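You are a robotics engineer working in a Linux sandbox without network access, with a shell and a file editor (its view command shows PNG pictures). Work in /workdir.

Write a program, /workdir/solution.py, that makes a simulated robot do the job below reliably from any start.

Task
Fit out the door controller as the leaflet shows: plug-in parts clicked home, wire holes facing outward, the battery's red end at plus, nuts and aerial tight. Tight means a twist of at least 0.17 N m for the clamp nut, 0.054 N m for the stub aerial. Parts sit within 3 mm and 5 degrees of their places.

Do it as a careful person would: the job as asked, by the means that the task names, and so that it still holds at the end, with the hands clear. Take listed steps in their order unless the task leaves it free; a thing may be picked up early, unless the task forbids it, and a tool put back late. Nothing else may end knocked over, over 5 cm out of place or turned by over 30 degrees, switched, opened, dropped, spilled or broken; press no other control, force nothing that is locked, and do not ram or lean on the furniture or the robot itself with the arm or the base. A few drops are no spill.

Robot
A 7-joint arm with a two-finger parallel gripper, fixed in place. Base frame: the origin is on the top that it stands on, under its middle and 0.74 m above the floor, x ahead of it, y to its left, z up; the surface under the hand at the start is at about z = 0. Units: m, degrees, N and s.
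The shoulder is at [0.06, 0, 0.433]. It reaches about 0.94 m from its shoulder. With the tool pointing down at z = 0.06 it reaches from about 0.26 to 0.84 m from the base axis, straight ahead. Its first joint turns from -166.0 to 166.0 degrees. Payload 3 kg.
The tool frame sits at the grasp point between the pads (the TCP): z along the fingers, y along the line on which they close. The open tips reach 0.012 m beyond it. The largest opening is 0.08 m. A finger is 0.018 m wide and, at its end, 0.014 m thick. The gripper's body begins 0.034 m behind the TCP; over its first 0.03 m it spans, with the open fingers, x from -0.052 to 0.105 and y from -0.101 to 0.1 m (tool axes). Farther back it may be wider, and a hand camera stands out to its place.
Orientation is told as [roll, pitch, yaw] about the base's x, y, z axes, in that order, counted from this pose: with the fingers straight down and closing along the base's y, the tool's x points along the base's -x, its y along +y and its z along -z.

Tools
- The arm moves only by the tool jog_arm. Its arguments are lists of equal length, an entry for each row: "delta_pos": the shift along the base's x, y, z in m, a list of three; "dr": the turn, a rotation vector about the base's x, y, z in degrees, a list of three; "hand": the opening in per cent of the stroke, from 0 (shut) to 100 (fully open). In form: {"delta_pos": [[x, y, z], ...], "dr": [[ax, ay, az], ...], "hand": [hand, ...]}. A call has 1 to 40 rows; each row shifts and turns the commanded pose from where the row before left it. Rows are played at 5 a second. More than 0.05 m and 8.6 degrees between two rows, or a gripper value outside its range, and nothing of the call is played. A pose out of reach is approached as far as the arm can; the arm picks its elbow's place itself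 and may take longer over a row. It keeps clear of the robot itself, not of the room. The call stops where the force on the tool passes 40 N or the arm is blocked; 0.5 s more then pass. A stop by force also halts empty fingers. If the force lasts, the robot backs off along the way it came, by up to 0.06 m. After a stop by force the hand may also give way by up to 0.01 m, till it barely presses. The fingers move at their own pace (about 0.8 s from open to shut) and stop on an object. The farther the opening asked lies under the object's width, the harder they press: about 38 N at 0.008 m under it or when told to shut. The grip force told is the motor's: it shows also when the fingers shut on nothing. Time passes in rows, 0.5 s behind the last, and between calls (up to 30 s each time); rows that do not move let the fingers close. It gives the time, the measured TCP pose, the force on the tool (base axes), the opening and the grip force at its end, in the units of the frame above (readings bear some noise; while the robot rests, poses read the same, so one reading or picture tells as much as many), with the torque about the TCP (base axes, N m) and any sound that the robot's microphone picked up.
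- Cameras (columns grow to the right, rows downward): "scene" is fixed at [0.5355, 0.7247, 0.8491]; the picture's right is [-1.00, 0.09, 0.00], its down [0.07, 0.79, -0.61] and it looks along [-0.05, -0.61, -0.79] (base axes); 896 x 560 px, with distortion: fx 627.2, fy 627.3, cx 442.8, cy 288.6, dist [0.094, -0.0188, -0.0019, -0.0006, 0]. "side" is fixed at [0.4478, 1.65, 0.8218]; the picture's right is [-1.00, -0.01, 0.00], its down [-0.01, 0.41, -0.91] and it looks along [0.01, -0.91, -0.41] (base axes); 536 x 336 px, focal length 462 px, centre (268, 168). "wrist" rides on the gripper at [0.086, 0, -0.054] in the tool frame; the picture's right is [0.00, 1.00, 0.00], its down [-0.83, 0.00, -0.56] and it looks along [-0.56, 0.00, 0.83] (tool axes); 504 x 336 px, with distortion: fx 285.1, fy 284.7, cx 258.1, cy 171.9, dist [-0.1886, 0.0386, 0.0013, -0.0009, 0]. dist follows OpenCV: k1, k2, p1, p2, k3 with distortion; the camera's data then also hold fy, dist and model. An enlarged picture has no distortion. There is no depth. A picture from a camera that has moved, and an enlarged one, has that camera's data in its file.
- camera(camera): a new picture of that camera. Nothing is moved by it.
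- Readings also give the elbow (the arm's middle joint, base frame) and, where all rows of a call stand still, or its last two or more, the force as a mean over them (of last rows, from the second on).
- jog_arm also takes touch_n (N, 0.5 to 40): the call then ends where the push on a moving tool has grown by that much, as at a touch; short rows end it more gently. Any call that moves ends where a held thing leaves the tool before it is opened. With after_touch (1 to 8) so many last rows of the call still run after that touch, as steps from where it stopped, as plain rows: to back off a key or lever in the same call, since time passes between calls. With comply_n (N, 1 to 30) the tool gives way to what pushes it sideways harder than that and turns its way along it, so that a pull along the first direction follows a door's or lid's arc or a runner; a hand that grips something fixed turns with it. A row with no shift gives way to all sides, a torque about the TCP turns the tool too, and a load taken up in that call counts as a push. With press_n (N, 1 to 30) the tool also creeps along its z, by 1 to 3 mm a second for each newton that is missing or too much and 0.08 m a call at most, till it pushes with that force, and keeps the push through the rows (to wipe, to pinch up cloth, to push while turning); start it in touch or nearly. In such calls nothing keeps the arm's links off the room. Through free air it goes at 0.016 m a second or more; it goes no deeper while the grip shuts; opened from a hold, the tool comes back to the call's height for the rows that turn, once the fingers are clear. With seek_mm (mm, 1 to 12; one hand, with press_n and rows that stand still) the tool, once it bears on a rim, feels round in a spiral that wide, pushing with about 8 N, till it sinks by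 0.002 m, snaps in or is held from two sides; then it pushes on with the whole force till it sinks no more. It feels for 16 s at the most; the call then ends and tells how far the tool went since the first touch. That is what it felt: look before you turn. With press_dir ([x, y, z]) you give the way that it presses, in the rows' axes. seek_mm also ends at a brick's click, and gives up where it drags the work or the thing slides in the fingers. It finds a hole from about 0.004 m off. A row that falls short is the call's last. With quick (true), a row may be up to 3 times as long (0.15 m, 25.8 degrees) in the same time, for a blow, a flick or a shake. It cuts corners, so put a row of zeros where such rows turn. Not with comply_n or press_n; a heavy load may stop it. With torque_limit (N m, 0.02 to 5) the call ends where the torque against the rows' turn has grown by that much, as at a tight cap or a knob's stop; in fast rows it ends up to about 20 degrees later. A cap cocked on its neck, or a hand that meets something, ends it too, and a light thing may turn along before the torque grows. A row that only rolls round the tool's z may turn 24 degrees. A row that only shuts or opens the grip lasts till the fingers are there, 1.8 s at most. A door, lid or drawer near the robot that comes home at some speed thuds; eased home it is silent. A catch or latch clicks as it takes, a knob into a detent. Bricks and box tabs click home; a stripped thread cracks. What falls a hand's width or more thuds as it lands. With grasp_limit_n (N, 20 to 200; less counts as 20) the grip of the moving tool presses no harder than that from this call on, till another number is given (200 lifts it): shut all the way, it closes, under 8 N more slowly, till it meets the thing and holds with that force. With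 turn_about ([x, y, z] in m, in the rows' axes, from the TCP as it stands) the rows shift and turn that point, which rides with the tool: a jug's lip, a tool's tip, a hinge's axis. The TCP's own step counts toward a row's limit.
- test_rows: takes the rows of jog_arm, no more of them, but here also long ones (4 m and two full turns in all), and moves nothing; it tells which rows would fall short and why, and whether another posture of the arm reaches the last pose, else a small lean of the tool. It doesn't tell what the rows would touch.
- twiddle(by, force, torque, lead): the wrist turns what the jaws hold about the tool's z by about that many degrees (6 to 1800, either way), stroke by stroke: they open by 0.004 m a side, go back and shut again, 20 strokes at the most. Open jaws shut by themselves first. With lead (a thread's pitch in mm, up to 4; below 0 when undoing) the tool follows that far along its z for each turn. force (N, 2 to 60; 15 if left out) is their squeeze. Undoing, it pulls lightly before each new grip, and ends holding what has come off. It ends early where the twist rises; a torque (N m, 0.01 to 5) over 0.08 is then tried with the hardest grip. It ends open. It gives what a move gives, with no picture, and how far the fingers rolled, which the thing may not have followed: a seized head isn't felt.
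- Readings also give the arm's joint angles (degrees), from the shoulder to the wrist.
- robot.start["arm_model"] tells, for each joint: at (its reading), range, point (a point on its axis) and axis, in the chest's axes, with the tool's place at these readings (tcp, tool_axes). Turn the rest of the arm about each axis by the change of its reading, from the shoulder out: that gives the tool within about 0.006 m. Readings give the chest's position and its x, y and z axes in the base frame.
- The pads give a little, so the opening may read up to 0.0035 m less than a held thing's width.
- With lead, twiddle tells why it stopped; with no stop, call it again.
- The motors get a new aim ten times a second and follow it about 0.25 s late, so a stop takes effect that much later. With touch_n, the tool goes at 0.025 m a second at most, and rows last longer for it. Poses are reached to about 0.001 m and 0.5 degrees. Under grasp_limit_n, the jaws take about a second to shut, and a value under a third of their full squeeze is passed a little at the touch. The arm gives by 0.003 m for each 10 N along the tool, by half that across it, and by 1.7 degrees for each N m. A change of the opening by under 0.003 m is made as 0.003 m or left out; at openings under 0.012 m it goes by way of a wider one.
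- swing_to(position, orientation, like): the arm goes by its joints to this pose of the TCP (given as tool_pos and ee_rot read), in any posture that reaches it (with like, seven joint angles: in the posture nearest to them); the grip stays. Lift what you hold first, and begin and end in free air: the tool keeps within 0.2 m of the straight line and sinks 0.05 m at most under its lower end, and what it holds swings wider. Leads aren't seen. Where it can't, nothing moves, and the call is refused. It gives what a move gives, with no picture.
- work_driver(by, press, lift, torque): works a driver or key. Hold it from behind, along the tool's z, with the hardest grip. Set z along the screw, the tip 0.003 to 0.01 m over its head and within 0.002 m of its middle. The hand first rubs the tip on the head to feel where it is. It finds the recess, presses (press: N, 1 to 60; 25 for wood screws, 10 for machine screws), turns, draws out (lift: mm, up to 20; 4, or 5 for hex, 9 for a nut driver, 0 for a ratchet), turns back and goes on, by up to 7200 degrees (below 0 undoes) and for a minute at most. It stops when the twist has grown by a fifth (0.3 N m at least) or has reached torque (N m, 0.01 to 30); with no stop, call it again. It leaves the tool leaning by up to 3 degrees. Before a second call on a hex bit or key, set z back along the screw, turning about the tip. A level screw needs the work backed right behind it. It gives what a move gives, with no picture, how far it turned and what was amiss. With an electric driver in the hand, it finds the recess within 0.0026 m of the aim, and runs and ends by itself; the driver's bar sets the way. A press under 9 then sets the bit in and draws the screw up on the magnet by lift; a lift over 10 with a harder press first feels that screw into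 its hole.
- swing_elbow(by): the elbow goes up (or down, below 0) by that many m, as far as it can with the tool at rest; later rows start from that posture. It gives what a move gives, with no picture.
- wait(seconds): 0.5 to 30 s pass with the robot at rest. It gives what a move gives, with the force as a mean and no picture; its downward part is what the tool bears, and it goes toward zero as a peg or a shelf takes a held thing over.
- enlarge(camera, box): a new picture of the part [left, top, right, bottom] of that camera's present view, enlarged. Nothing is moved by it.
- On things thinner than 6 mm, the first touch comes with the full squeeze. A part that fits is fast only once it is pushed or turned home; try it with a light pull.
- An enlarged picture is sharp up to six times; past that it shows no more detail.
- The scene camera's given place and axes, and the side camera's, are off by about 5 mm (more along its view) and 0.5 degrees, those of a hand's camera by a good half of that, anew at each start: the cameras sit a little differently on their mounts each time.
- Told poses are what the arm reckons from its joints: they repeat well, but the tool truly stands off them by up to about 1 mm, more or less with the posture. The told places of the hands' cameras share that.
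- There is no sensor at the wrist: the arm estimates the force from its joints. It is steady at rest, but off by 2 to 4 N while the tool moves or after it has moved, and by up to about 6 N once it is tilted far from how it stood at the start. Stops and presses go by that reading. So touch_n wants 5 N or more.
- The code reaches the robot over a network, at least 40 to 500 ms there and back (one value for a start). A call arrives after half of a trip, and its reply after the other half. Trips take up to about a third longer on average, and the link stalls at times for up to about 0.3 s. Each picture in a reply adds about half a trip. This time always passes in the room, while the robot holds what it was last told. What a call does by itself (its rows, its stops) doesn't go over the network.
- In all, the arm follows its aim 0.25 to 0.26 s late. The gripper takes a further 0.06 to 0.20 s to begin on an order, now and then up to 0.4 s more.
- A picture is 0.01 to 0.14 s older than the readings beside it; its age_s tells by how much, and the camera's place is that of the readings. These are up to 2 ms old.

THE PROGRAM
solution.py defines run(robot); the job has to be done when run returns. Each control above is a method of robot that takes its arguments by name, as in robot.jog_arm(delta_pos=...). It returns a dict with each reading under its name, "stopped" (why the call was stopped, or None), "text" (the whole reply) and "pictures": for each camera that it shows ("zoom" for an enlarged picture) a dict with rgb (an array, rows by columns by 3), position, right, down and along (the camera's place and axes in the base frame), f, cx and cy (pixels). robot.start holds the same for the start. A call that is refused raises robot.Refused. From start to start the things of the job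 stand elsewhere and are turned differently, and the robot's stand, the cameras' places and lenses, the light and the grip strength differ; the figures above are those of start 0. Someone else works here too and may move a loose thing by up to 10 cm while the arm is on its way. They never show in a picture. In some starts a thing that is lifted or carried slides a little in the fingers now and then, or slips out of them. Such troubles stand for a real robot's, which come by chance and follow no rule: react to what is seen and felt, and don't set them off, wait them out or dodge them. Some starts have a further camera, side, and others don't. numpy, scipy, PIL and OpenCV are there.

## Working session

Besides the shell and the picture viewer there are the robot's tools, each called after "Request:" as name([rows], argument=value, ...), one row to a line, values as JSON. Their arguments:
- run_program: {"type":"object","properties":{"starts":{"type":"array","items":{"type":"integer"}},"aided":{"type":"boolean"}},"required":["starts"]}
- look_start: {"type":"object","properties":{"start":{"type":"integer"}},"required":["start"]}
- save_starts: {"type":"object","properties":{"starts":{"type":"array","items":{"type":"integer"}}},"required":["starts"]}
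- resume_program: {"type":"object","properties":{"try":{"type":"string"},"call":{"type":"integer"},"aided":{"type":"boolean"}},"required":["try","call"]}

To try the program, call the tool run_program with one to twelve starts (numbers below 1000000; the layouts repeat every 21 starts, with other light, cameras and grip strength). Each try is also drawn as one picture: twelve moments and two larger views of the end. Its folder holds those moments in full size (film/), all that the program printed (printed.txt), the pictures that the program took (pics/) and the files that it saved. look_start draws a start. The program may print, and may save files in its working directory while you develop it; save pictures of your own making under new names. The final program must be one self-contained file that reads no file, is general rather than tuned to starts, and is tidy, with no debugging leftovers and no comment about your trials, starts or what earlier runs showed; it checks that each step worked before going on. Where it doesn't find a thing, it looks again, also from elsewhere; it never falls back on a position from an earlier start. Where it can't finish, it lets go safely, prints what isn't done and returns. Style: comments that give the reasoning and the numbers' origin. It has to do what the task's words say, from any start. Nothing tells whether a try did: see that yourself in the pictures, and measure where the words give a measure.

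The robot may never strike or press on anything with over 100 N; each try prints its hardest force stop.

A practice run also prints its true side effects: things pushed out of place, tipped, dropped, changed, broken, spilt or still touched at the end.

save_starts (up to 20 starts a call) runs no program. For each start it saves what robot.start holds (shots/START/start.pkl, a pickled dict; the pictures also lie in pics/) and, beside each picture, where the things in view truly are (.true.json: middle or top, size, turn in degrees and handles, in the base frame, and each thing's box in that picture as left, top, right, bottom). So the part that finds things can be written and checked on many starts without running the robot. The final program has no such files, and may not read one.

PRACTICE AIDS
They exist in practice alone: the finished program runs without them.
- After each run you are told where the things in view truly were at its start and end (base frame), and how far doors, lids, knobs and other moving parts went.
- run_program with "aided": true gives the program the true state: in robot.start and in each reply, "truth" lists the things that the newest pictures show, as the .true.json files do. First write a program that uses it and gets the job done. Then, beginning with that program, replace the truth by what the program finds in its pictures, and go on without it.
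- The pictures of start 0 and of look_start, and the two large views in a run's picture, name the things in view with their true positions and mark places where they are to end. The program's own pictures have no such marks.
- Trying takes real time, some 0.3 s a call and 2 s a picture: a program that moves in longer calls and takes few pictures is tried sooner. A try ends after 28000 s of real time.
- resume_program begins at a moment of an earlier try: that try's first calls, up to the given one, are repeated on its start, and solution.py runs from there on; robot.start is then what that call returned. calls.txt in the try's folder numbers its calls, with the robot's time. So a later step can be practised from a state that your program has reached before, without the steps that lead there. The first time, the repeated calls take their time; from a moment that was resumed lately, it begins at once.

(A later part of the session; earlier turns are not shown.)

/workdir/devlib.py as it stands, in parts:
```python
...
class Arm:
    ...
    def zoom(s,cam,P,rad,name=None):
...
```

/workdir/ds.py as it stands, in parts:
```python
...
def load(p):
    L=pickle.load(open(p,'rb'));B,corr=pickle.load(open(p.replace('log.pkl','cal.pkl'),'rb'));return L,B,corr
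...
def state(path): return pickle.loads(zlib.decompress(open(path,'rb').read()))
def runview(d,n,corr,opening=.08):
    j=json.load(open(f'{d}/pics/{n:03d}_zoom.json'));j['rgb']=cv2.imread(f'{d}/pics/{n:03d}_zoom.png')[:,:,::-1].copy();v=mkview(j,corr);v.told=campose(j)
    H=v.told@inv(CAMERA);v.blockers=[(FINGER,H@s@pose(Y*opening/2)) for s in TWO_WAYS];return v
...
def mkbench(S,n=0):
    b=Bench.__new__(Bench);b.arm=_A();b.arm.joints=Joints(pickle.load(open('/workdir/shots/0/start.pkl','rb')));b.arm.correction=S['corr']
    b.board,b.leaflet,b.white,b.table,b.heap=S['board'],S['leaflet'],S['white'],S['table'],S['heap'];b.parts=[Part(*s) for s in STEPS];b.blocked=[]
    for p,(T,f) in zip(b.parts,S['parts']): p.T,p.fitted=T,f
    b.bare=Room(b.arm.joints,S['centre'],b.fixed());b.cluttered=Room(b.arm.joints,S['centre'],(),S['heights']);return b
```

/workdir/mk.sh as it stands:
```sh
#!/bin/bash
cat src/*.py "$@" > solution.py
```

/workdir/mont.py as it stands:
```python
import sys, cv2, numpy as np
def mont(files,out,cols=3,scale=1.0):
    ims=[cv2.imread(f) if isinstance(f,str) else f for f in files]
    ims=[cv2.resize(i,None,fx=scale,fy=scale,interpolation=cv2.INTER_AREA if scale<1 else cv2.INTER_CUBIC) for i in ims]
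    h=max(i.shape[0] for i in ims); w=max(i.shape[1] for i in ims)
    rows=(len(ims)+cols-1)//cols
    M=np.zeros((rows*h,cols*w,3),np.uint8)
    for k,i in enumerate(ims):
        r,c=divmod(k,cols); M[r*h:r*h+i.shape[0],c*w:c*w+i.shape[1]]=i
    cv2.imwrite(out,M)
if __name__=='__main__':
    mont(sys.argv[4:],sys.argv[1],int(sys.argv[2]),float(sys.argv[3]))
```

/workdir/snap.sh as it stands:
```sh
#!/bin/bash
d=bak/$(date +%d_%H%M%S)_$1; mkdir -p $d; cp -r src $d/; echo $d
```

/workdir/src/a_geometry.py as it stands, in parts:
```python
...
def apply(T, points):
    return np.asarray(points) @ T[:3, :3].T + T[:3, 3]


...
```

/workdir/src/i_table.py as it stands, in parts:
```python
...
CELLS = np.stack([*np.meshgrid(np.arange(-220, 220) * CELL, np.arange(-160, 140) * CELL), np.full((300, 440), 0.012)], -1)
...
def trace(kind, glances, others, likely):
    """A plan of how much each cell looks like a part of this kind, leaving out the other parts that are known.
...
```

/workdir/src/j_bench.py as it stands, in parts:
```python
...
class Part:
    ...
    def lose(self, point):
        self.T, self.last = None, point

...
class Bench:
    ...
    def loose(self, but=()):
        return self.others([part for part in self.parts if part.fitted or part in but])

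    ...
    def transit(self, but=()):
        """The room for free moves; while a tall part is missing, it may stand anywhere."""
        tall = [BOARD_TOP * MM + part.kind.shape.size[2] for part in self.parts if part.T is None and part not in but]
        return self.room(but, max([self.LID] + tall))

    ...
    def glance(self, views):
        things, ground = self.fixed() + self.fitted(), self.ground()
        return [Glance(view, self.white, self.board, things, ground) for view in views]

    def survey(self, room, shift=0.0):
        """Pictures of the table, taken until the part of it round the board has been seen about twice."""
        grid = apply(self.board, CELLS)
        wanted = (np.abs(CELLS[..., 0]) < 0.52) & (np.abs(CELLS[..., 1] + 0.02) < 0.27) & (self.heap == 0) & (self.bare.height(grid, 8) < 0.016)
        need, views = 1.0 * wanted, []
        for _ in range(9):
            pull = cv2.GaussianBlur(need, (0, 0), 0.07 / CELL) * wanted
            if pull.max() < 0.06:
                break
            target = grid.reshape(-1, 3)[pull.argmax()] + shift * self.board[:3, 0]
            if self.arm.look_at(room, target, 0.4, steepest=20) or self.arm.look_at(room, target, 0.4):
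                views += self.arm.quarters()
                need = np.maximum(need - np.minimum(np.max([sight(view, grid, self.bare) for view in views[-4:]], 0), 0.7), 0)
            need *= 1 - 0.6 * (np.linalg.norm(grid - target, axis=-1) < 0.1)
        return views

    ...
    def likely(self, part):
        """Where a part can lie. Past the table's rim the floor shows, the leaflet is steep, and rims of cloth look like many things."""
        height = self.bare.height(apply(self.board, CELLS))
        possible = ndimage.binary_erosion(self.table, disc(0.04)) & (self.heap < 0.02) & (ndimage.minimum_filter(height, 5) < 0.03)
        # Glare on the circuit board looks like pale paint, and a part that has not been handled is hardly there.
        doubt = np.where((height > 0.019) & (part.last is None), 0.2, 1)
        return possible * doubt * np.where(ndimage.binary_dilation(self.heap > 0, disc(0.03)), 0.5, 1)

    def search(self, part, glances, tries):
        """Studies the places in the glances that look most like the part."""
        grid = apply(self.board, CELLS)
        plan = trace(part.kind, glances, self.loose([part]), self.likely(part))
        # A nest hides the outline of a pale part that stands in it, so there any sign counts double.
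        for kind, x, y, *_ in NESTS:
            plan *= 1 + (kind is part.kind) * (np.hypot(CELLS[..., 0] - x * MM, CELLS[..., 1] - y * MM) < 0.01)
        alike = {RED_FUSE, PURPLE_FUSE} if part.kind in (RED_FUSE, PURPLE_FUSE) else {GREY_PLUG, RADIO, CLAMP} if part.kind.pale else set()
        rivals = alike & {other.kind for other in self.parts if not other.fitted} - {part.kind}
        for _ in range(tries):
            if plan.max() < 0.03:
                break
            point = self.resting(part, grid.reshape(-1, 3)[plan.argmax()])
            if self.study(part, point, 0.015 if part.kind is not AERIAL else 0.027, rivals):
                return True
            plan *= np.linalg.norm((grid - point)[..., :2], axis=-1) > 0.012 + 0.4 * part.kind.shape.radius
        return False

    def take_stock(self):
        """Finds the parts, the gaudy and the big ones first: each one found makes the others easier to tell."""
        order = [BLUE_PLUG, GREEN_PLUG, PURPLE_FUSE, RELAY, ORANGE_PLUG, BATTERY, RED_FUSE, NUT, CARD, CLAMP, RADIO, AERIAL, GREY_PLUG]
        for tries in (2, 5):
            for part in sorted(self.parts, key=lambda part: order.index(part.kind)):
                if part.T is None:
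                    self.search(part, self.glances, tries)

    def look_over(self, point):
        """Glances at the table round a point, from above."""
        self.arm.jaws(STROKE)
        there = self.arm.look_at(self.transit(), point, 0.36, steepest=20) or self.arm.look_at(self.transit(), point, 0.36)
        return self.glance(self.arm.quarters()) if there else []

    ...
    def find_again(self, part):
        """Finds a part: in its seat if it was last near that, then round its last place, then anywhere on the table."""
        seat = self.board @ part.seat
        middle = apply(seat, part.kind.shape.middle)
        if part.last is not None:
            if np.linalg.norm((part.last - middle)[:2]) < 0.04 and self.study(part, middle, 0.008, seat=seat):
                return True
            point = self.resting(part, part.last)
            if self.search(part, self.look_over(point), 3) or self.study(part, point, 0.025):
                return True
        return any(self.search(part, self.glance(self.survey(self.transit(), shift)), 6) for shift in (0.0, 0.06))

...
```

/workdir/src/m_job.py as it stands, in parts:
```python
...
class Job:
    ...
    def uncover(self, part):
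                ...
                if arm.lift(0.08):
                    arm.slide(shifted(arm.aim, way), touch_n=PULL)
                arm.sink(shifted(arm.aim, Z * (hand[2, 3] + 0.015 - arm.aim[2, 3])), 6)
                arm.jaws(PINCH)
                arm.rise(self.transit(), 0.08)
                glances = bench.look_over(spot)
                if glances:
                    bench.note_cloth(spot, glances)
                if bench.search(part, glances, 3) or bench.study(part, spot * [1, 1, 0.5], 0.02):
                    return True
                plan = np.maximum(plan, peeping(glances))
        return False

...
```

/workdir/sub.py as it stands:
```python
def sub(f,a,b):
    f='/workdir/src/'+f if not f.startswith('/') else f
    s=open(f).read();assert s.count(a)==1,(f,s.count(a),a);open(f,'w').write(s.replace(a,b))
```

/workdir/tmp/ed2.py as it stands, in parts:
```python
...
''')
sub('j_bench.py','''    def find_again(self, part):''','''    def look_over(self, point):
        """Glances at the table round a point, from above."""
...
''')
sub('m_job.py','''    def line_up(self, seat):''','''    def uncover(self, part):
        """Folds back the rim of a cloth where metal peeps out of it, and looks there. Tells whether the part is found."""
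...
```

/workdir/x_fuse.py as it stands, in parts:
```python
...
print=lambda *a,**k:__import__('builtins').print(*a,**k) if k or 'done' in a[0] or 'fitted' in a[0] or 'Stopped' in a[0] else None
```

```bash
cd /workdir; python3 - <<'E'
from sub import sub
sub('j_bench.py','''        height = self.bare.height(apply(self.board, CELLS))
        possible =''','''        grid = apply(self.board, CELLS)
        height = self.bare.height(grid)
        possible =''')
sub('j_bench.py','''        doubt = np.where((height > 0.019) & (part.last is None), 0.2, 1)
''','''        # One that has is seldom more than a swing of the arm, 0.3 m, from where it was lost.
        if part.last is None:
            doubt = np.where(height > 0.019, 0.2, 1)
        else:
            doubt = np.interp(np.linalg.norm((grid - part.last)[..., :2], axis=-1), (0.15, 0.45), (1, 0.35))
''')
sub('j_bench.py','''    def search(self, part, glances, tries):
        """Studies the places in the glances that look most like the part."""
        grid = apply(self.board, CELLS)
        plan = trace(part.kind, glances, self.loose([part]), self.likely(part))
''','''    def search(self, part, glances, tries, misses):
        """Studies the places in the glances that look most like the part. Those in the list of misses come last, and it adds to that."""
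        grid, reach = apply(self.board, CELLS), 0.012 + 0.4 * part.kind.shape.radius
        plan = trace(part.kind, glances, self.loose([part]), self.likely(part))
        for point in misses:
            plan *= np.where(np.linalg.norm((grid - point)[..., :2], axis=-1) > reach, 1, 0.3)
''')
sub('j_bench.py','''            plan *= np.linalg.norm((grid - point)[..., :2], axis=-1) > 0.012 + 0.4 * part.kind.shape.radius
''','''            plan *= np.linalg.norm((grid - point)[..., :2], axis=-1) > reach
            misses.append(point)
''')
sub('j_bench.py','self.search(part, self.glances, tries)','self.search(part, self.glances, tries, [])')
sub('j_bench.py','self.search(part, self.look_over(point), 3)','self.search(part, self.look_over(point), 3, [])')
sub('j_bench.py','''        return any(self.search(part, self.glance(self.survey(self.transit(), shift)), 6) for shift in (0.0, 0.06))''',
'''        misses = []
        return any(self.search(part, self.glance(self.survey(self.transit(), shift)), 6, misses) for shift in (0.0, 0.06))''')
sub('m_job.py','bench.search(part, glances, 3)','bench.search(part, glances, 3, [])')
E
grep -n "search(" src/*.py dbg.py | cut -c1-150; grep -n "def trace" -A32 src/i_table.py | cut -c1-170
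cat > t94.py <<'E'
from ds import *
np.set_printoptions(precision=3,suppress=True,linewidth=200)
d='runs/029_start217';S=state(d+'/state00.pkz');b=mkbench(S)
part=b.parts[6];part.lose(np.array([0.34,-0.14,0.09]))
import re
nums=sorted(int(re.findall(r'(\d+)_zoom.png',f)[0]) for f in glob.glob(d+'/pics/*zoom.png'))
js={n:json.load(open(f'{d}/pics/{n:03d}_zoom.json')) for n in nums}
sv=[n for n in nums if js[n]['position'][2]>0.3 and 380<js[n]['f']<440 and n>600]
print(sv)
calls=[]
def study(p,point,*a,**k): print('  study',point);return False
b.study=study;misses=[]
for grp in (sv[:36],sv[36:72]):
    views=[runview(d,n,S['corr']) for n in grp];print(b.search(part,b.glance(views),6,misses))
E
OMP_NUM_THREADS=1 python3 t94.py
```

```text
src/j_bench.py:236:    def search(self, part, glances, tries, misses):
src/j_bench.py:263:                    self.search(part, self.glances, tries, [])
src/j_bench.py:286:            if self.search(part, self.look_over(point), 3, []) or self.study(part, point, 0.025):
src/j_bench.py:289:        return any(self.search(part, self.glance(self.survey(self.transit(), shift)), 6, misses) for shift in (0.0, 0.06))
src/m_job.py:266:                if bench.search(part, glances, 3, []) or bench.study(part, spot * [1, 1, 0.5], 0.02):
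79:def trace(kind, glances, others, likely):
80-    """A plan of how much each cell looks like a part of this kind, leaving out the other parts that are known.
81-
82-    likely weighs the cells by whether a part can lie there at all.
83-    """
84-    total, weight = np.zeros(CELLS.shape[:2]), np.full(CELLS.shape[:2], 0.02)
85-    for glance in glances:
86-        view = glance.view
87-        covered = np.zeros(view.rgb.shape[:2], np.uint8)
88-        for shape, T in others:
89-            cv2.fillConvexPoly(covered, outline(view, apply(T, shape.middle + (shape.corners - shape.middle) * (1 + 0.009 / shape.size))), 1, shift=4)
90-        # Grey, white and black parts hardly stand out from the board and its shadows, so their edges have to count too.
91-        found = np.maximum(likeness(glance.shade, glance.ground, kind.paint), 0) + 4 * kind.pale * glance.edges
92-        total[glance.cells] += glance.share * found * (1 - covered[glance.pixels])
93-        weight[glance.cells] += glance.share
94-    # A spot of the part's size counts, a wide patch such as a cloth does not.
95-    size, mean = 0.4 * kind.shape.radius / CELL, likely * total / weight
96-    return cv2.GaussianBlur(mean, (0, 0), size) - cv2.GaussianBlur(mean, (0, 0), 2.5 * size)
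97-
98-
99-def peeping(glances):
100-    """A plan of how much each cell looks like bare metal with no mat near it, as where a part peeps out of cloth."""
101-    metal, mat, weight = np.zeros(CELLS.shape[:2]), np.zeros(CELLS.shape[:2]), np.full(CELLS.shape[:2], 0.02)
102-    for glance in glances:
103-        (light, red, green), on_mat = glance.shade.T, misfit(glance.shade, 'mat') < 3
104-        metal[glance.cells] += glance.share * ((np.hypot(red, green) < 0.12) & (light > -0.7) & ~on_mat)
105-        mat[glance.cells] += glance.share * on_mat
106-        weight[glance.cells] += glance.share
107-    # Along a cloth's rim its colour and the mat's blend to grey.
108-    return cv2.GaussianBlur(metal / weight, (0, 0), 1) * (1 - cv2.dilate(mat / weight, disc(0.012)))
109-
110-
111-def find_leaflet(views, board):
[611, 612, 613, 614, 635, 636, 637, 638, 640, 641, 642, 643, 646, 647, 648, 649, 651, 652, 653, 654, 656, 657, 658, 659, 661, 662, 663, 664, 666, 667, 668, 669, 671, 672, 673, 674, 678, 679, 680, 681, 708, 709, 710, 711, 716, 717, 718, 719, 722, 723, 724, 725, 729, 730, 731, 732, 734, 735, 736, 737, 739, 740, 741, 742, 744, 745, 746, 747, 749, 750, 751, 752, 755, 756, 757, 758, 923, 924, 925, 926]
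  study [ 0.375 -0.18   0.023]
  study [ 0.149 -0.57   0.011]
  study [ 0.103 -0.57   0.011]
  study [ 0.128 -0.651  0.011]
  study [ 0.206 -0.666  0.011]
  study [ 0.606 -0.106  0.011]
False
  study [ 0.392 -0.168  0.018]
  study [ 0.073 -0.693  0.011]
  study [ 0.132 -0.629  0.011]
  study [ 0.672 -0.253  0.025]
  study [ 0.611 -0.085  0.011]
  study [ 0.128 -0.566  0.011]
False
```

```bash
cd /workdir; ./mk.sh; ./snap.sh final2; cp solution.py bak/solution_final2.py; python3 -c "import solution; print('ok')"; md5sum solution.py; diff bak/solution_final1.py solution.py | grep -c '^[<>]'
```

```text
bak/30_175927_final2
ok
828a950fe99858fef5c247e907d73c4a  solution.py
56
```

Request:
run_program(starts=[220,221,222,223,224,225,226,227,228,229], aided=false)

```text
start 220: the program ran to its end; ended at 1832 s after 1201 calls; force stops 0; side effects: none; picture: runs/030_start220/film.png
truly, at the start (base frame, m): standby battery middle [0.255, -0.255, 0.036], turned -90.0 degrees; battery clamp middle [0.4, -0.13, 0.013], turned 83.0 degrees; orange terminal plug middle [0.332, 0.241, 0.016], turned 171.0 degrees; green terminal plug middle [0.193, 0.42, 0.008], turned 75.0 degrees; blue terminal plug middle [0.331, 0.357, 0.011], turned -174.0 degrees; grey terminal plug middle [0.194, 0.246, 0.016], turned -23.0 degrees; lock relay middle [0.417, 0.362, 0.015], turned 83.0 degrees; lock relay middle [0.405, 0.09, 0.019], turned -80.0 degrees; purple plug-in fuse middle [0.318, 0.419, 0.003], turned 55.0 degrees; red plug-in fuse middle [0.491, 0.275, 0.005], turned -45.0 degrees; speech card middle [0.379, 0.14, 0.024], turned -90.0 degrees; radio module middle [0.095, -0.288, 0.01], turned -57.0 degrees; clamp nut middle [0.299, -0.373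, 0.016], turned 113.0 degrees; clamp nut middle [0.315, -0.443, 0.016], turned 85.0 degrees; stub aerial middle [0.38, -0.35, 0.041], turned -90.0 degrees; orange t-shirt middle [0.567, 0.383, 0.044], its own corners (two of the hem, then the upper outer ends) [[0.473, 0.375, 0.004], [0.577, 0.402, 0.002], [0.486, 0.253, 0.01], [0.498, 0.442, 0.001]], the middle of its top edge [0.677, 0.351, 0.004], 12% lying open
truly, at the end (base frame, m): standby battery middle [0.284, -0.139, 0.04], turned -90.0 degrees; battery clamp middle [0.42, -0.173, 0.013], turned 83.0 degrees; orange terminal plug middle [0.229, 0.073, 0.032], turned -90.0 degrees; green terminal plug middle [0.229, 0.031, 0.032], turned -90.0 degrees; blue terminal plug middle [0.229, -0.014, 0.032], turned -90.0 degrees; grey terminal plug middle [0.229, -0.063, 0.032], turned -90.0 degrees; lock relay middle [0.277, 0.064, 0.036], turned -90.0 degrees; lock relay middle [0.278, 0.018, 0.036], turned -91.0 degrees; purple plug-in fuse middle [0.277, -0.03, 0.03], turned -90.0 degrees; red plug-in fuse middle [0.494, 0.274, 0.005], turned -46.0 degrees; speech card middle [0.335, 0.055, 0.036], turned 90.0 degrees; radio module middle [0.335, -0.007, 0.029], turned 90.0 degrees; clamp nut middle [0.299, -0.373, 0.016], turned 113.0 degrees; clamp nut middle [0.315, -0.443, 0.016], turned 85.0 degrees; stub aerial middle [0.337, -0.067, 0.058], turned 52.0 degrees; yellow duster middle [0.567, -0.472, 0.021], its own corners [[0.652, -0.428, 0.001], [0.613, -0.516, 0.001], [0.617, -0.501, 0.003], [0.511, -0.382, 0.001]], 22% lying open
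relay: something is in the way of the part
battery clamp: there is no way to take the part
battery clamp: there is no way to take the part
battery clamp: there is no way to take the part
battery clamp: there is no way to take the part
battery clamp: there is no way to take the part
battery clamp: there is no way to take the part
Not done: red fuse, battery clamp, clamp nut, clamp nut

start 221: the program ran to its end; ended at 1854 s after 855 calls; force stops 0; side effects: none; picture: runs/030_start221/film.png
truly, at the start (base frame, m): standby battery middle [0.071, -0.29, 0.036], turned -135.0 degrees; battery clamp middle [-0.067, -0.189, 0.005], turned -112.0 degrees; orange terminal plug middle [0.45, 0.027, 0.016], turned 13.0 degrees; green terminal plug middle [0.368, 0.235, 0.008], turned 0.0 degrees; blue terminal plug middle [0.504, 0.127, 0.016], turned 73.0 degrees; grey terminal plug middle [0.42, 0.077, 0.016], turned -77.0 degrees; lock relay middle [0.62, -0.032, 0.014], turned -6.0 degrees; lock relay middle [0.615, 0.11, 0.011], turned -72.0 degrees; purple plug-in fuse middle [0.581, 0.065, 0.008], turned -98.0 degrees; red plug-in fuse middle [0.474, 0.114, 0.011], turned 132.0 degrees; speech card middle [0.438, -0.099, 0.024], turned -135.0 degrees; radio module middle [-0.006, -0.482, 0.018], turned -42.0 degrees; clamp nut middle [0.049, -0.389, 0.016], turned 69.0 degrees; clamp nut middle [-0.006, -0.416, 0.016], turned -135.0 degrees; stub aerial middle [0.092, -0.445, 0.041], turned -135.0 degrees; controller leaflet middle [0.419, -0.384, 0.133], turned -137.0 degrees
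truly, at the end (base frame, m): standby battery middle [0.173, -0.228, 0.04], turned -135.0 degrees; battery clamp middle [0.174, -0.229, 0.069], turned -135.0 degrees; orange terminal plug middle [0.284, -0.039, 0.032], turned -135.0 degrees; green terminal plug middle [0.255, -0.069, 0.032], turned -135.0 degrees; blue terminal plug middle [0.223, -0.101, 0.032], turned -135.0 degrees; grey terminal plug middle [0.188, -0.135, 0.032], turned -135.0 degrees; lock relay middle [0.28, -0.112, 0.036], turned -135.0 degrees; lock relay middle [0.312, -0.079, 0.036], turned -135.0 degrees; purple plug-in fuse middle [0.246, -0.146, 0.03], turned -135.0 degrees; red plug-in fuse middle [0.219, -0.173, 0.03], turned -135.0 degrees; speech card middle [0.347, -0.127, 0.036], turned 45.0 degrees; radio module middle [0.303, -0.171, 0.029], turned -135.0 degrees; clamp nut middle [0.149, -0.254, 0.082], turned 106.0 degrees; clamp nut middle [0.198, -0.205, 0.082], turned 43.0 degrees; stub aerial middle [0.262, -0.214, 0.058], turned -39.0 degrees; controller leaflet middle [0.419, -0.384, 0.133], turned -137.0 degrees
All parts are fitted.

start 222: the program ran to its end; ended at 2339 s after 990 calls; force stops 1, the hardest at 42 N; side effects: none; picture: runs/030_start222/film.png
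truly, at the start (base frame, m): standby battery middle [0.283, -0.007, 0.036], turned -135.0 degrees; battery clamp middle [0.246, -0.198, 0.013], turned 11.0 degrees; orange terminal plug middle [0.665, 0.332, 0.016], turned -50.0 degrees; green terminal plug middle [0.665, 0.43, 0.018], turned 121.0 degrees; blue terminal plug middle [0.756, 0.368, 0.016], turned -179.0 degrees; grey terminal plug middle [0.594, 0.34, 0.02], turned -135.0 degrees; lock relay middle [0.713, 0.5, 0.011], turned -51.0 degrees; lock relay middle [0.735, 0.172, 0.016], turned 50.0 degrees; purple plug-in fuse middle [0.699, 0.143, 0.007], turned 45.0 degrees; red plug-in fuse middle [0.759, 0.209, 0.011], turned 156.0 degrees; speech card middle [0.65, 0.185, 0.024], turned -135.0 degrees; radio module middle [0.488, -0.044, 0.018], turned -123.0 degrees; clamp nut middle [0.248, -0.092, 0.016], turned -135.0 degrees; clamp nut middle [0.198, -0.27, 0.008], turned 109.0 degrees; stub aerial middle [0.304, -0.163, 0.041], turned -135.0 degrees; controller chassis middle [0.449, 0.117, 0.046], turned -135.0 degrees
truly, at the end (base frame, m): standby battery middle [0.386, 0.044, 0.04], turned -135.0 degrees; battery clamp middle [0.388, 0.044, 0.069], turned -134.0 degrees; orange terminal plug middle [0.496, 0.235, 0.032], turned -135.0 degrees; green terminal plug middle [0.467, 0.205, 0.032], turned -134.0 degrees; blue terminal plug middle [0.435, 0.173, 0.032], turned -135.0 degrees; grey terminal plug middle [0.401, 0.138, 0.032], turned -135.0 degrees; lock relay middle [0.524, 0.195, 0.036], turned -135.0 degrees; lock relay middle [0.492, 0.162, 0.036], turned 45.0 degrees; purple plug-in fuse middle [0.458, 0.128, 0.03], turned 45.0 degrees; red plug-in fuse middle [0.432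, 0.101, 0.03], turned 45.0 degrees; speech card middle [0.559, 0.148, 0.036], turned -135.0 degrees; radio module middle [0.516, 0.104, 0.029], turned 45.0 degrees; clamp nut middle [0.411, 0.069, 0.082], turned 62.0 degrees; clamp nut middle [0.362, 0.019, 0.082], turned -71.0 degrees; stub aerial middle [0.475, 0.06, 0.058], turned 37.0 degrees; controller chassis middle [0.45, 0.108, 0.046], turned -135.0 degrees
blue plug: the part is not where it was
relay: the part has given way between the pads
speech card: the hand is held back
clamp nut: the hand has wandered off, perhaps with the board
All parts are fitted.

start 223: the program ran to its end; ended at 1948 s after 891 calls; force stops 0; side effects: none; picture: runs/030_start223/film.png
truly, at the start (base frame, m): standby battery middle [0.071, -0.29, 0.036], turned -135.0 degrees; battery clamp middle [-0.045, -0.356, 0.013], turned -134.0 degrees; orange terminal plug middle [0.438, 0.003, 0.016], turned -139.0 degrees; green terminal plug middle [0.492, 0.244, 0.008], turned -125.0 degrees; blue terminal plug middle [0.484, 0.074, 0.02], turned -135.0 degrees; grey terminal plug middle [0.365, 0.075, 0.017], turned -174.0 degrees; lock relay middle [0.6, 0.129, 0.011], turned 90.0 degrees; lock relay middle [0.409, 0.103, 0.019], turned -150.0 degrees; purple plug-in fuse middle [0.516, -0.125, 0.003], turned -51.0 degrees; red plug-in fuse middle [0.395, 0.152, 0.011], turned 111.0 degrees; speech card middle [0.438, -0.099, 0.024], turned -135.0 degrees; radio module middle [0.151, -0.539, 0.01], turned -10.0 degrees; clamp nut middle [0.039, -0.432, 0.016], turned -16.0 degrees; clamp nut middle [0.01, -0.471, 0.016], turned -89.0 degrees; stub aerial middle [0.092, -0.445, 0.041], turned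 -135.0 degrees; controller leaflet middle [0.429, -0.383, 0.133], turned -137.0 degrees
truly, at the end (base frame, m): standby battery middle [0.173, -0.229, 0.04], turned -135.0 degrees; battery clamp middle [0.172, -0.23, 0.069], turned 45.0 degrees; orange terminal plug middle [0.284, -0.04, 0.032], turned -135.0 degrees; green terminal plug middle [0.255, -0.069, 0.032], turned -135.0 degrees; blue terminal plug middle [0.222, -0.101, 0.032], turned -135.0 degrees; grey terminal plug middle [0.188, -0.136, 0.032], turned -135.0 degrees; lock relay middle [0.312, -0.08, 0.036], turned -135.0 degrees; lock relay middle [0.279, -0.113, 0.036], turned -135.0 degrees; purple plug-in fuse middle [0.245, -0.147, 0.03], turned -135.0 degrees; red plug-in fuse middle [0.218, -0.173, 0.03], turned -135.0 degrees; speech card middle [0.346, -0.128, 0.036], turned 45.0 degrees; radio module middle [0.302, -0.171, 0.029], turned 45.0 degrees; clamp nut middle [0.148, -0.255, 0.082], turned 45.0 degrees; clamp nut middle [0.198, -0.205, 0.082], turned 73.0 degrees; stub aerial middle [0.261, -0.215, 0.058], turned -118.0 degrees; controller leaflet middle [0.429, -0.383, 0.133], turned -137.0 degrees
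grey plug: the part is not where it was
blue plug: the part slipped out of the fingers
All parts are fitted.

start 224: the program ran to its end; ended at 2224 s after 846 calls; force stops 0; side effects: none; picture: runs/030_start224/film.png
truly, at the start (base frame, m): standby battery middle [0.318, -0.042, 0.036], turned -135.0 degrees; battery clamp middle [0.216, -0.095, 0.013], turned -135.0 degrees; orange terminal plug middle [0.695, 0.278, 0.016], turned -23.0 degrees; green terminal plug middle [0.719, 0.461, 0.008], turned -102.0 degrees; blue terminal plug middle [0.795, 0.353, 0.012], turned 52.0 degrees; grey terminal plug middle [0.637, 0.366, 0.016], turned -64.0 degrees; lock relay middle [0.723, 0.349, 0.019], turned -149.0 degrees; lock relay middle [0.798, 0.113, 0.011], turned -68.0 degrees; purple plug-in fuse middle [0.829, 0.228, 0.011], turned 41.0 degrees; red plug-in fuse middle [0.681, 0.423, 0.011], turned 0.0 degrees; speech card middle [0.685, 0.149, 0.024], turned -135.0 degrees; radio module middle [0.276, -0.297, 0.01], turned -43.0 degrees; clamp nut middle [0.296, -0.16, 0.016], turned 124.0 degrees; clamp nut middle [0.242, -0.168, 0.016], turned -135.0 degrees; stub aerial middle [0.339, -0.198, 0.041], turned -135.0 degrees
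truly, at the end (base frame, m): standby battery middle [0.42, 0.017, 0.04], turned -135.0 degrees; battery clamp middle [0.421, 0.017, 0.069], turned -135.0 degrees; orange terminal plug middle [0.531, 0.207, 0.032], turned -135.0 degrees; green terminal plug middle [0.502, 0.178, 0.032], turned -135.0 degrees; blue terminal plug middle [0.47, 0.146, 0.032], turned -135.0 degrees; grey terminal plug middle [0.435, 0.111, 0.032], turned -135.0 degrees; lock relay middle [0.527, 0.134, 0.036], turned -136.0 degrees; lock relay middle [0.559, 0.167, 0.036], turned -135.0 degrees; purple plug-in fuse middle [0.493, 0.101, 0.03], turned 45.0 degrees; red plug-in fuse middle [0.466, 0.074, 0.03], turned 45.0 degrees; speech card middle [0.594, 0.12, 0.036], turned 45.0 degrees; radio module middle [0.55, 0.076, 0.029], turned 45.0 degrees; clamp nut middle [0.445, 0.042, 0.082], turned -7.0 degrees; clamp nut middle [0.396, -0.007, 0.082], turned 75.0 degrees; stub aerial middle [0.509, 0.032, 0.058], turned 63.0 degrees; controller chassis middle [0.484, 0.081, 0.046], turned -135.0 degrees
purple fuse: the part is not where it was
All parts are fitted.

start 225: the program ran to its end; ended at 2211 s after 949 calls; force stops 0; side effects: none; picture: runs/030_start225/film.png
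truly, at the start (base frame, m): standby battery middle [0.195, -0.255, 0.036], turned 180.0 degrees; battery clamp middle [0.089, -0.474, 0.01], turned -102.0 degrees; orange terminal plug middle [0.656, -0.331, 0.016], turned -61.0 degrees; green terminal plug middle [0.827, -0.287, 0.008], turned 180.0 degrees; blue terminal plug middle [0.73, -0.307, 0.018], turned -9.0 degrees; grey terminal plug middle [0.714, -0.188, 0.016], turned -140.0 degrees; lock relay middle [0.82, -0.17, 0.014], turned -26.0 degrees; lock relay middle [0.625, -0.571, 0.011], turned 87.0 degrees; purple plug-in fuse middle [0.776, -0.235, 0.011], turned -106.0 degrees; red plug-in fuse middle [0.668, -0.117, 0.003], turned -32.0 degrees; speech card middle [0.59, -0.379, 0.024], turned 180.0 degrees; radio module middle [0.32, -0.423, 0.018], turned -178.0 degrees; clamp nut middle [0.101, -0.316, 0.016], turned -129.0 degrees; clamp nut middle [0.079, -0.261, 0.016], turned -7.0 degrees; stub aerial middle [0.1, -0.38, 0.041], turned 180.0 degrees; controller chassis middle [0.4, -0.285, 0.046], turned 180.0 degrees
truly, at the end (base frame, m): standby battery middle [0.309, -0.284, 0.039], turned 180.0 degrees; battery clamp middle [0.309, -0.285, 0.069], turned 0.0 degrees; orange terminal plug middle [0.522, -0.229, 0.032], turned -180.0 degrees; green terminal plug middle [0.48, -0.229, 0.032], turned -180.0 degrees; blue terminal plug middle [0.435, -0.229, 0.032], turned 180.0 degrees; grey terminal plug middle [0.386, -0.229, 0.032], turned 180.0 degrees; lock relay middle [0.513, -0.277, 0.036], turned -180.0 degrees; lock relay middle [0.467, -0.277, 0.036], turned 0.0 degrees; purple plug-in fuse middle [0.419, -0.277, 0.03], turned 0.0 degrees; red plug-in fuse middle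 [0.381, -0.277, 0.03], turned 0.0 degrees; speech card middle [0.504, -0.335, 0.036], turned 0.0 degrees; radio module middle [0.442, -0.335, 0.029], turned 0.0 degrees; clamp nut middle [0.274, -0.285, 0.082], turned 16.0 degrees; clamp nut middle [0.344, -0.285, 0.082], turned 168.0 degrees; stub aerial middle [0.382, -0.337, 0.058], turned -7.0 degrees; controller leaflet middle [0.373, -0.587, 0.133], turned -180.0 degrees
green plug: the part is not where it was
relay: the part is not where it was
relay: the part has given way between the pads
All parts are fitted.

start 226: the program ran to its end; ended at 1935 s after 852 calls; force stops 0; side effects: none; picture: runs/030_start226/film.png
truly, at the start (base frame, m): standby battery middle [0.255, -0.155, 0.036], turned -90.0 degrees; battery clamp middle [0.39, -0.336, 0.013], turned 133.0 degrees; orange terminal plug middle [0.311, 0.302, 0.016], turned 71.0 degrees; green terminal plug middle [0.262, 0.39, 0.016], turned -149.0 degrees; blue terminal plug middle [0.315, 0.429, 0.016], turned 142.0 degrees; grey terminal plug middle [0.111, 0.294, 0.008], turned -1.0 degrees; lock relay middle [0.401, 0.439, 0.019], turned 9.0 degrees; lock relay middle [0.152, 0.457, 0.011], turned 4.0 degrees; purple plug-in fuse middle [0.431, 0.28, 0.011], turned -70.0 degrees; red plug-in fuse middle [0.26, 0.495, 0.003], turned 36.0 degrees; speech card middle [0.379, 0.24, 0.024], turned -90.0 degrees; radio module middle [0.415, -0.086, 0.018], turned -48.0 degrees; clamp nut middle [0.23, -0.28, 0.016], turned -121.0 degrees; clamp nut middle [0.279, -0.317, 0.016], turned 70.0 degrees; stub aerial middle [0.38, -0.25, 0.041], turned -90.0 degrees; controller leaflet middle [0.572, 0.05, 0.133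], turned -93.0 degrees
truly, at the end (base frame, m): standby battery middle [0.284, -0.04, 0.039], turned -90.0 degrees; battery clamp middle [0.285, -0.04, 0.069], turned -90.0 degrees; orange terminal plug middle [0.228, 0.173, 0.032], turned -90.0 degrees; green terminal plug middle [0.228, 0.132, 0.032], turned -90.0 degrees; blue terminal plug middle [0.228, 0.086, 0.032], turned -90.0 degrees; grey terminal plug middle [0.228, 0.037, 0.032], turned -90.0 degrees; lock relay middle [0.276, 0.165, 0.036], turned -90.0 degrees; lock relay middle [0.277, 0.119, 0.036], turned -90.0 degrees; purple plug-in fuse middle [0.276, 0.071, 0.03], turned -90.0 degrees; red plug-in fuse middle [0.276, 0.033, 0.03], turned -90.0 degrees; speech card middle [0.334, 0.155, 0.036], turned 90.0 degrees; radio module middle [0.334, 0.094, 0.029], turned 90.0 degrees; clamp nut middle [0.284, -0.004, 0.082], turned -147.0 degrees; clamp nut middle [0.285, -0.074, 0.082], turned -77.0 degrees; stub aerial middle [0.336, 0.034, 0.058], turned 151.0 degrees; controller chassis middle [0.284, 0.051, 0.046], turned -90.0 degrees
All parts are fitted.

start 227: the program ran to its end; ended at 1900 s after 853 calls; force stops 0; side effects: none; picture: runs/030_start227/film.png
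truly, at the start (base frame, m): standby battery middle [0.195, -0.255, 0.036], turned 180.0 degrees; battery clamp middle [-0.028, -0.349, 0.01], turned -33.0 degrees; orange terminal plug middle [0.684, -0.306, 0.016], turned -80.0 degrees; green terminal plug middle [0.721, -0.251, 0.017], turned -94.0 degrees; blue terminal plug middle [0.773, -0.319, 0.016], turned -180.0 degrees; grey terminal plug middle [0.654, -0.186, 0.016], turned -114.0 degrees; lock relay middle [0.497, -0.426, 0.019], turned 157.0 degrees; lock relay middle [0.649, -0.346, 0.019], turned -105.0 degrees; purple plug-in fuse middle [0.584, -0.425, 0.011], turned 34.0 degrees; red plug-in fuse middle [0.749, -0.348, 0.011], turned -44.0 degrees; speech card middle [0.59, -0.379, 0.024], turned 180.0 degrees; radio module middle [0.025, -0.424, 0.018], turned -122.0 degrees; clamp nut middle [0.11, -0.29, 0.016], turned 180.0 degrees; clamp nut middle [0.081, -0.24, 0.016], turned -171.0 degrees; stub aerial middle [0.1, -0.38, 0.041], turned 180.0 degrees; controller chassis middle [0.4, -0.285, 0.046], turned 180.0 degrees
truly, at the end (base frame, m): standby battery middle [0.31, -0.285, 0.04], turned 180.0 degrees; battery clamp middle [0.31, -0.286, 0.069], turned 0.0 degrees; orange terminal plug middle [0.522, -0.229, 0.032], turned 180.0 degrees; green terminal plug middle [0.481, -0.229, 0.032], turned 180.0 degrees; blue terminal plug middle [0.436, -0.229, 0.032], turned 180.0 degrees; grey terminal plug middle [0.387, -0.229, 0.032], turned 179.0 degrees; lock relay middle [0.514, -0.277, 0.036], turned -180.0 degrees; lock relay middle [0.468, -0.278, 0.037], turned 180.0 degrees; purple plug-in fuse middle [0.42, -0.277, 0.03], turned 0.0 degrees; red plug-in fuse middle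 [0.382, -0.277, 0.03], turned 0.0 degrees; speech card middle [0.505, -0.335, 0.036], turned 0.0 degrees; radio module middle [0.443, -0.335, 0.029], turned 0.0 degrees; clamp nut middle [0.275, -0.285, 0.082], turned -66.0 degrees; clamp nut middle [0.345, -0.285, 0.082], turned -125.0 degrees; stub aerial middle [0.383, -0.337, 0.058], turned -141.0 degrees; controller chassis middle [0.4, -0.285, 0.046], turned 180.0 degrees
speech card: the hand is held back
All parts are fitted.

start 228: the program ran to its end; ended at 2403 s after 1022 calls; force stops 0; side effects: none; picture: runs/030_start228/film.png
truly, at the start (base frame, m): standby battery middle [0.255, -0.455, 0.036], turned -90.0 degrees; battery clamp middle [0.22, -0.565, 0.013], turned -90.0 degrees; orange terminal plug middle [0.336, -0.003, 0.016], turned -127.0 degrees; green terminal plug middle [0.255, 0.154, 0.015], turned 131.0 degrees; blue terminal plug middle [0.395, 0.193, 0.008], turned 118.0 degrees; grey terminal plug middle [0.219, 0.048, 0.016], turned 31.0 degrees; lock relay middle [0.34, 0.148, 0.019], turned -49.0 degrees; lock relay middle [0.316, 0.231, 0.011], turned 18.0 degrees; purple plug-in fuse middle [0.31, 0.034, 0.011], turned 8.0 degrees; red plug-in fuse middle [0.417, -0.168, 0.011], turned 44.0 degrees; speech card middle [0.379, -0.06, 0.024], turned -90.0 degrees; radio module middle [0.438, -0.612, 0.018], turned -71.0 degrees; clamp nut middle [0.29, -0.54, 0.016], turned -90.0 degrees; clamp nut middle [0.32, -0.648, 0.016], turned -41.0 degrees; stub aerial middle [0.38, -0.55, 0.041], turned -90.0 degrees; controller leaflet middle [0.568, -0.196, 0.133], turned -88.0 degrees
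truly, at the end (base frame, m): standby battery middle [0.284, -0.339, 0.04], turned -90.0 degrees; battery clamp middle [0.284, -0.339, 0.069], turned 91.0 degrees; orange terminal plug middle [0.228, -0.127, 0.032], turned -90.0 degrees; green terminal plug middle [0.228, -0.168, 0.032], turned -90.0 degrees; blue terminal plug middle [0.228, -0.214, 0.032], turned -90.0 degrees; grey terminal plug middle [0.228, -0.263, 0.032], turned -90.0 degrees; lock relay middle [0.276, -0.182, 0.036], turned 90.0 degrees; lock relay middle [0.276, -0.136, 0.036], turned -90.0 degrees; purple plug-in fuse middle [0.276, -0.229, 0.03], turned -89.0 degrees; red plug-in fuse middle [0.276, -0.268, 0.03], turned 90.0 degrees; speech card middle [0.334, -0.145, 0.036], turned 90.0 degrees; radio module middle [0.334, -0.207, 0.029], turned 90.0 degrees; clamp nut middle [0.284, -0.305, 0.082], turned 135.0 degrees; clamp nut middle [0.284, -0.375, 0.082], turned 86.0 degrees; stub aerial middle [0.336, -0.267, 0.058], turned 154.0 degrees; controller kit board middle [0.305, -0.25, 0.009], turned -90.0 degrees
relay: the fingers met something above the part
speech card: the part slipped out of the fingers
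All parts are fitted.

start 229: the program ran to its end; ended at 2023 s after 902 calls; force stops 0; side effects: none; picture: runs/030_start229/film.png
truly, at the start (base frame, m): standby battery middle [0.255, 0.145, 0.036], turned -90.0 degrees; battery clamp middle [0.214, 0.051, 0.013], turned -3.0 degrees; orange terminal plug middle [0.29, 0.61, 0.02], turned -90.0 degrees; green terminal plug middle [0.187, 0.67, 0.016], turned 24.0 degrees; blue terminal plug middle [0.116, 0.745, 0.008], turned 112.0 degrees; grey terminal plug middle [0.081, 0.569, 0.008], turned 94.0 degrees; lock relay middle [0.396, 0.733, 0.019], turned 22.0 degrees; lock relay middle [0.263, 0.687, 0.019], turned -167.0 degrees; purple plug-in fuse middle [0.206, 0.734, 0.011], turned -164.0 degrees; red plug-in fuse middle [0.54, 0.565, 0.003], turned -168.0 degrees; speech card middle [0.379, 0.54, 0.024], turned -90.0 degrees; radio module middle [0.432, 0.122, 0.018], turned -63.0 degrees; clamp nut middle [0.29, 0.06, 0.016], turned -90.0 degrees; clamp nut middle [0.318, 0.003, 0.016], turned -99.0 degrees; stub aerial middle [0.38, 0.05, 0.041], turned -90.0 degrees; controller chassis middle [0.285, 0.35, 0.046], turned -90.0 degrees
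truly, at the end (base frame, m): standby battery middle [0.284, 0.259, 0.04], turned -90.0 degrees; battery clamp middle [0.284, 0.259, 0.069], turned -90.0 degrees; orange terminal plug middle [0.229, 0.472, 0.032], turned -90.0 degrees; green terminal plug middle [0.229, 0.43, 0.032], turned -90.0 degrees; blue terminal plug middle [0.229, 0.385, 0.032], turned -90.0 degrees; grey terminal plug middle [0.229, 0.336, 0.032], turned -90.0 degrees; lock relay middle [0.277, 0.463, 0.036], turned -90.0 degrees; lock relay middle [0.277, 0.417, 0.036], turned 90.0 degrees; purple plug-in fuse middle [0.277, 0.369, 0.03], turned 90.0 degrees; red plug-in fuse middle [0.277, 0.331, 0.03], turned 90.0 degrees; speech card middle [0.335, 0.454, 0.036], turned 90.0 degrees; radio module middle [0.335, 0.392, 0.029], turned 90.0 degrees; clamp nut middle [0.285, 0.224, 0.082], turned 32.0 degrees; clamp nut middle [0.285, 0.294, 0.082], turned 127.0 degrees; stub aerial middle [0.337, 0.332, 0.058], turned 87.0 degrees; controller chassis middle [0.285, 0.349, 0.046], turned -90.0 degrees
relay: the part has given way between the pads
All parts are fitted.
```

View /workdir/runs/030_start220/film.png

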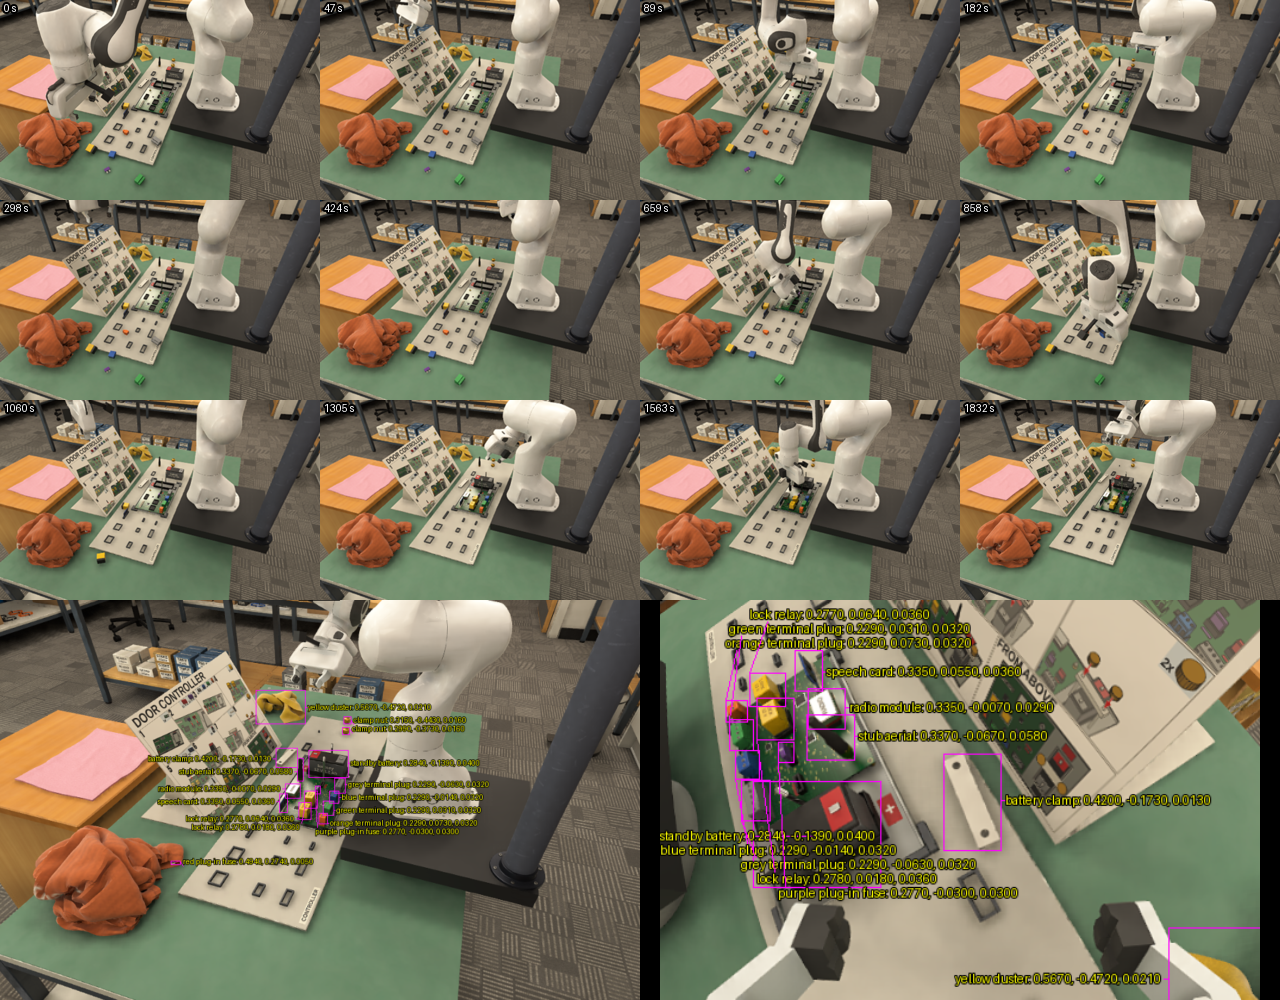

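```bash
cd /workdir; python3 - <<'E'
import glob,json,numpy as np,cv2
from mont import mont
fs=sorted(glob.glob('runs/030_start220/pics/*zoom.png'),key=lambda f:int(f.split('/')[-1].split('_')[0]))
A,B=[],[]
for f in fs:
    j=json.load(open(f.replace('.png','.json')));n=int(f.split('/')[-1].split('_')[0])
    p=np.array(j['position']);a=np.array(j['along'])+np.array(j['right'])*(252-j['cx'])/j['f']+np.array(j['down'])*(168-j['cy'])/j['f']
    g=p+a*(0.012-p[2])/a[2]
    if np.hypot(*(g[:2]-[0.491,0.275]))<0.06 : A.append(f);print('F',n,j['position'],j['f'],g[:2].round(3))
    if np.hypot(*(g[:2]-[0.41,-0.15]))<0.05 and j['f']>500: B.append(f);print('C',n,j['position'],j['f'],g[:2].round(3))
mont(A[:12],'v/m1.png',4);mont(B[:8],'v/m2.png',4)
ims=[cv2.imread(f'runs/030_start{n}/film.png')[600:] for n in (222,227)];cv2.imwrite('v/m3.png',np.vstack(ims))
E
```

```text
F 424 [0.428, 0.2621, 0.1873] 1107.7 [0.544 0.264]
F 1125 [0.4117, 0.3734, 0.187] 1095.4 [0.512 0.318]
F 1127 [0.4558, 0.209, 0.1873] 1094.0 [0.513 0.312]
  File "<stdin>", line 11, in <module>
  File "/workdir/mont.py", line 5, in mont
    h=max(i.shape[0] for i in ims); w=max(i.shape[1] for i in ims)
ValueError: max() iterable argument is empty
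```

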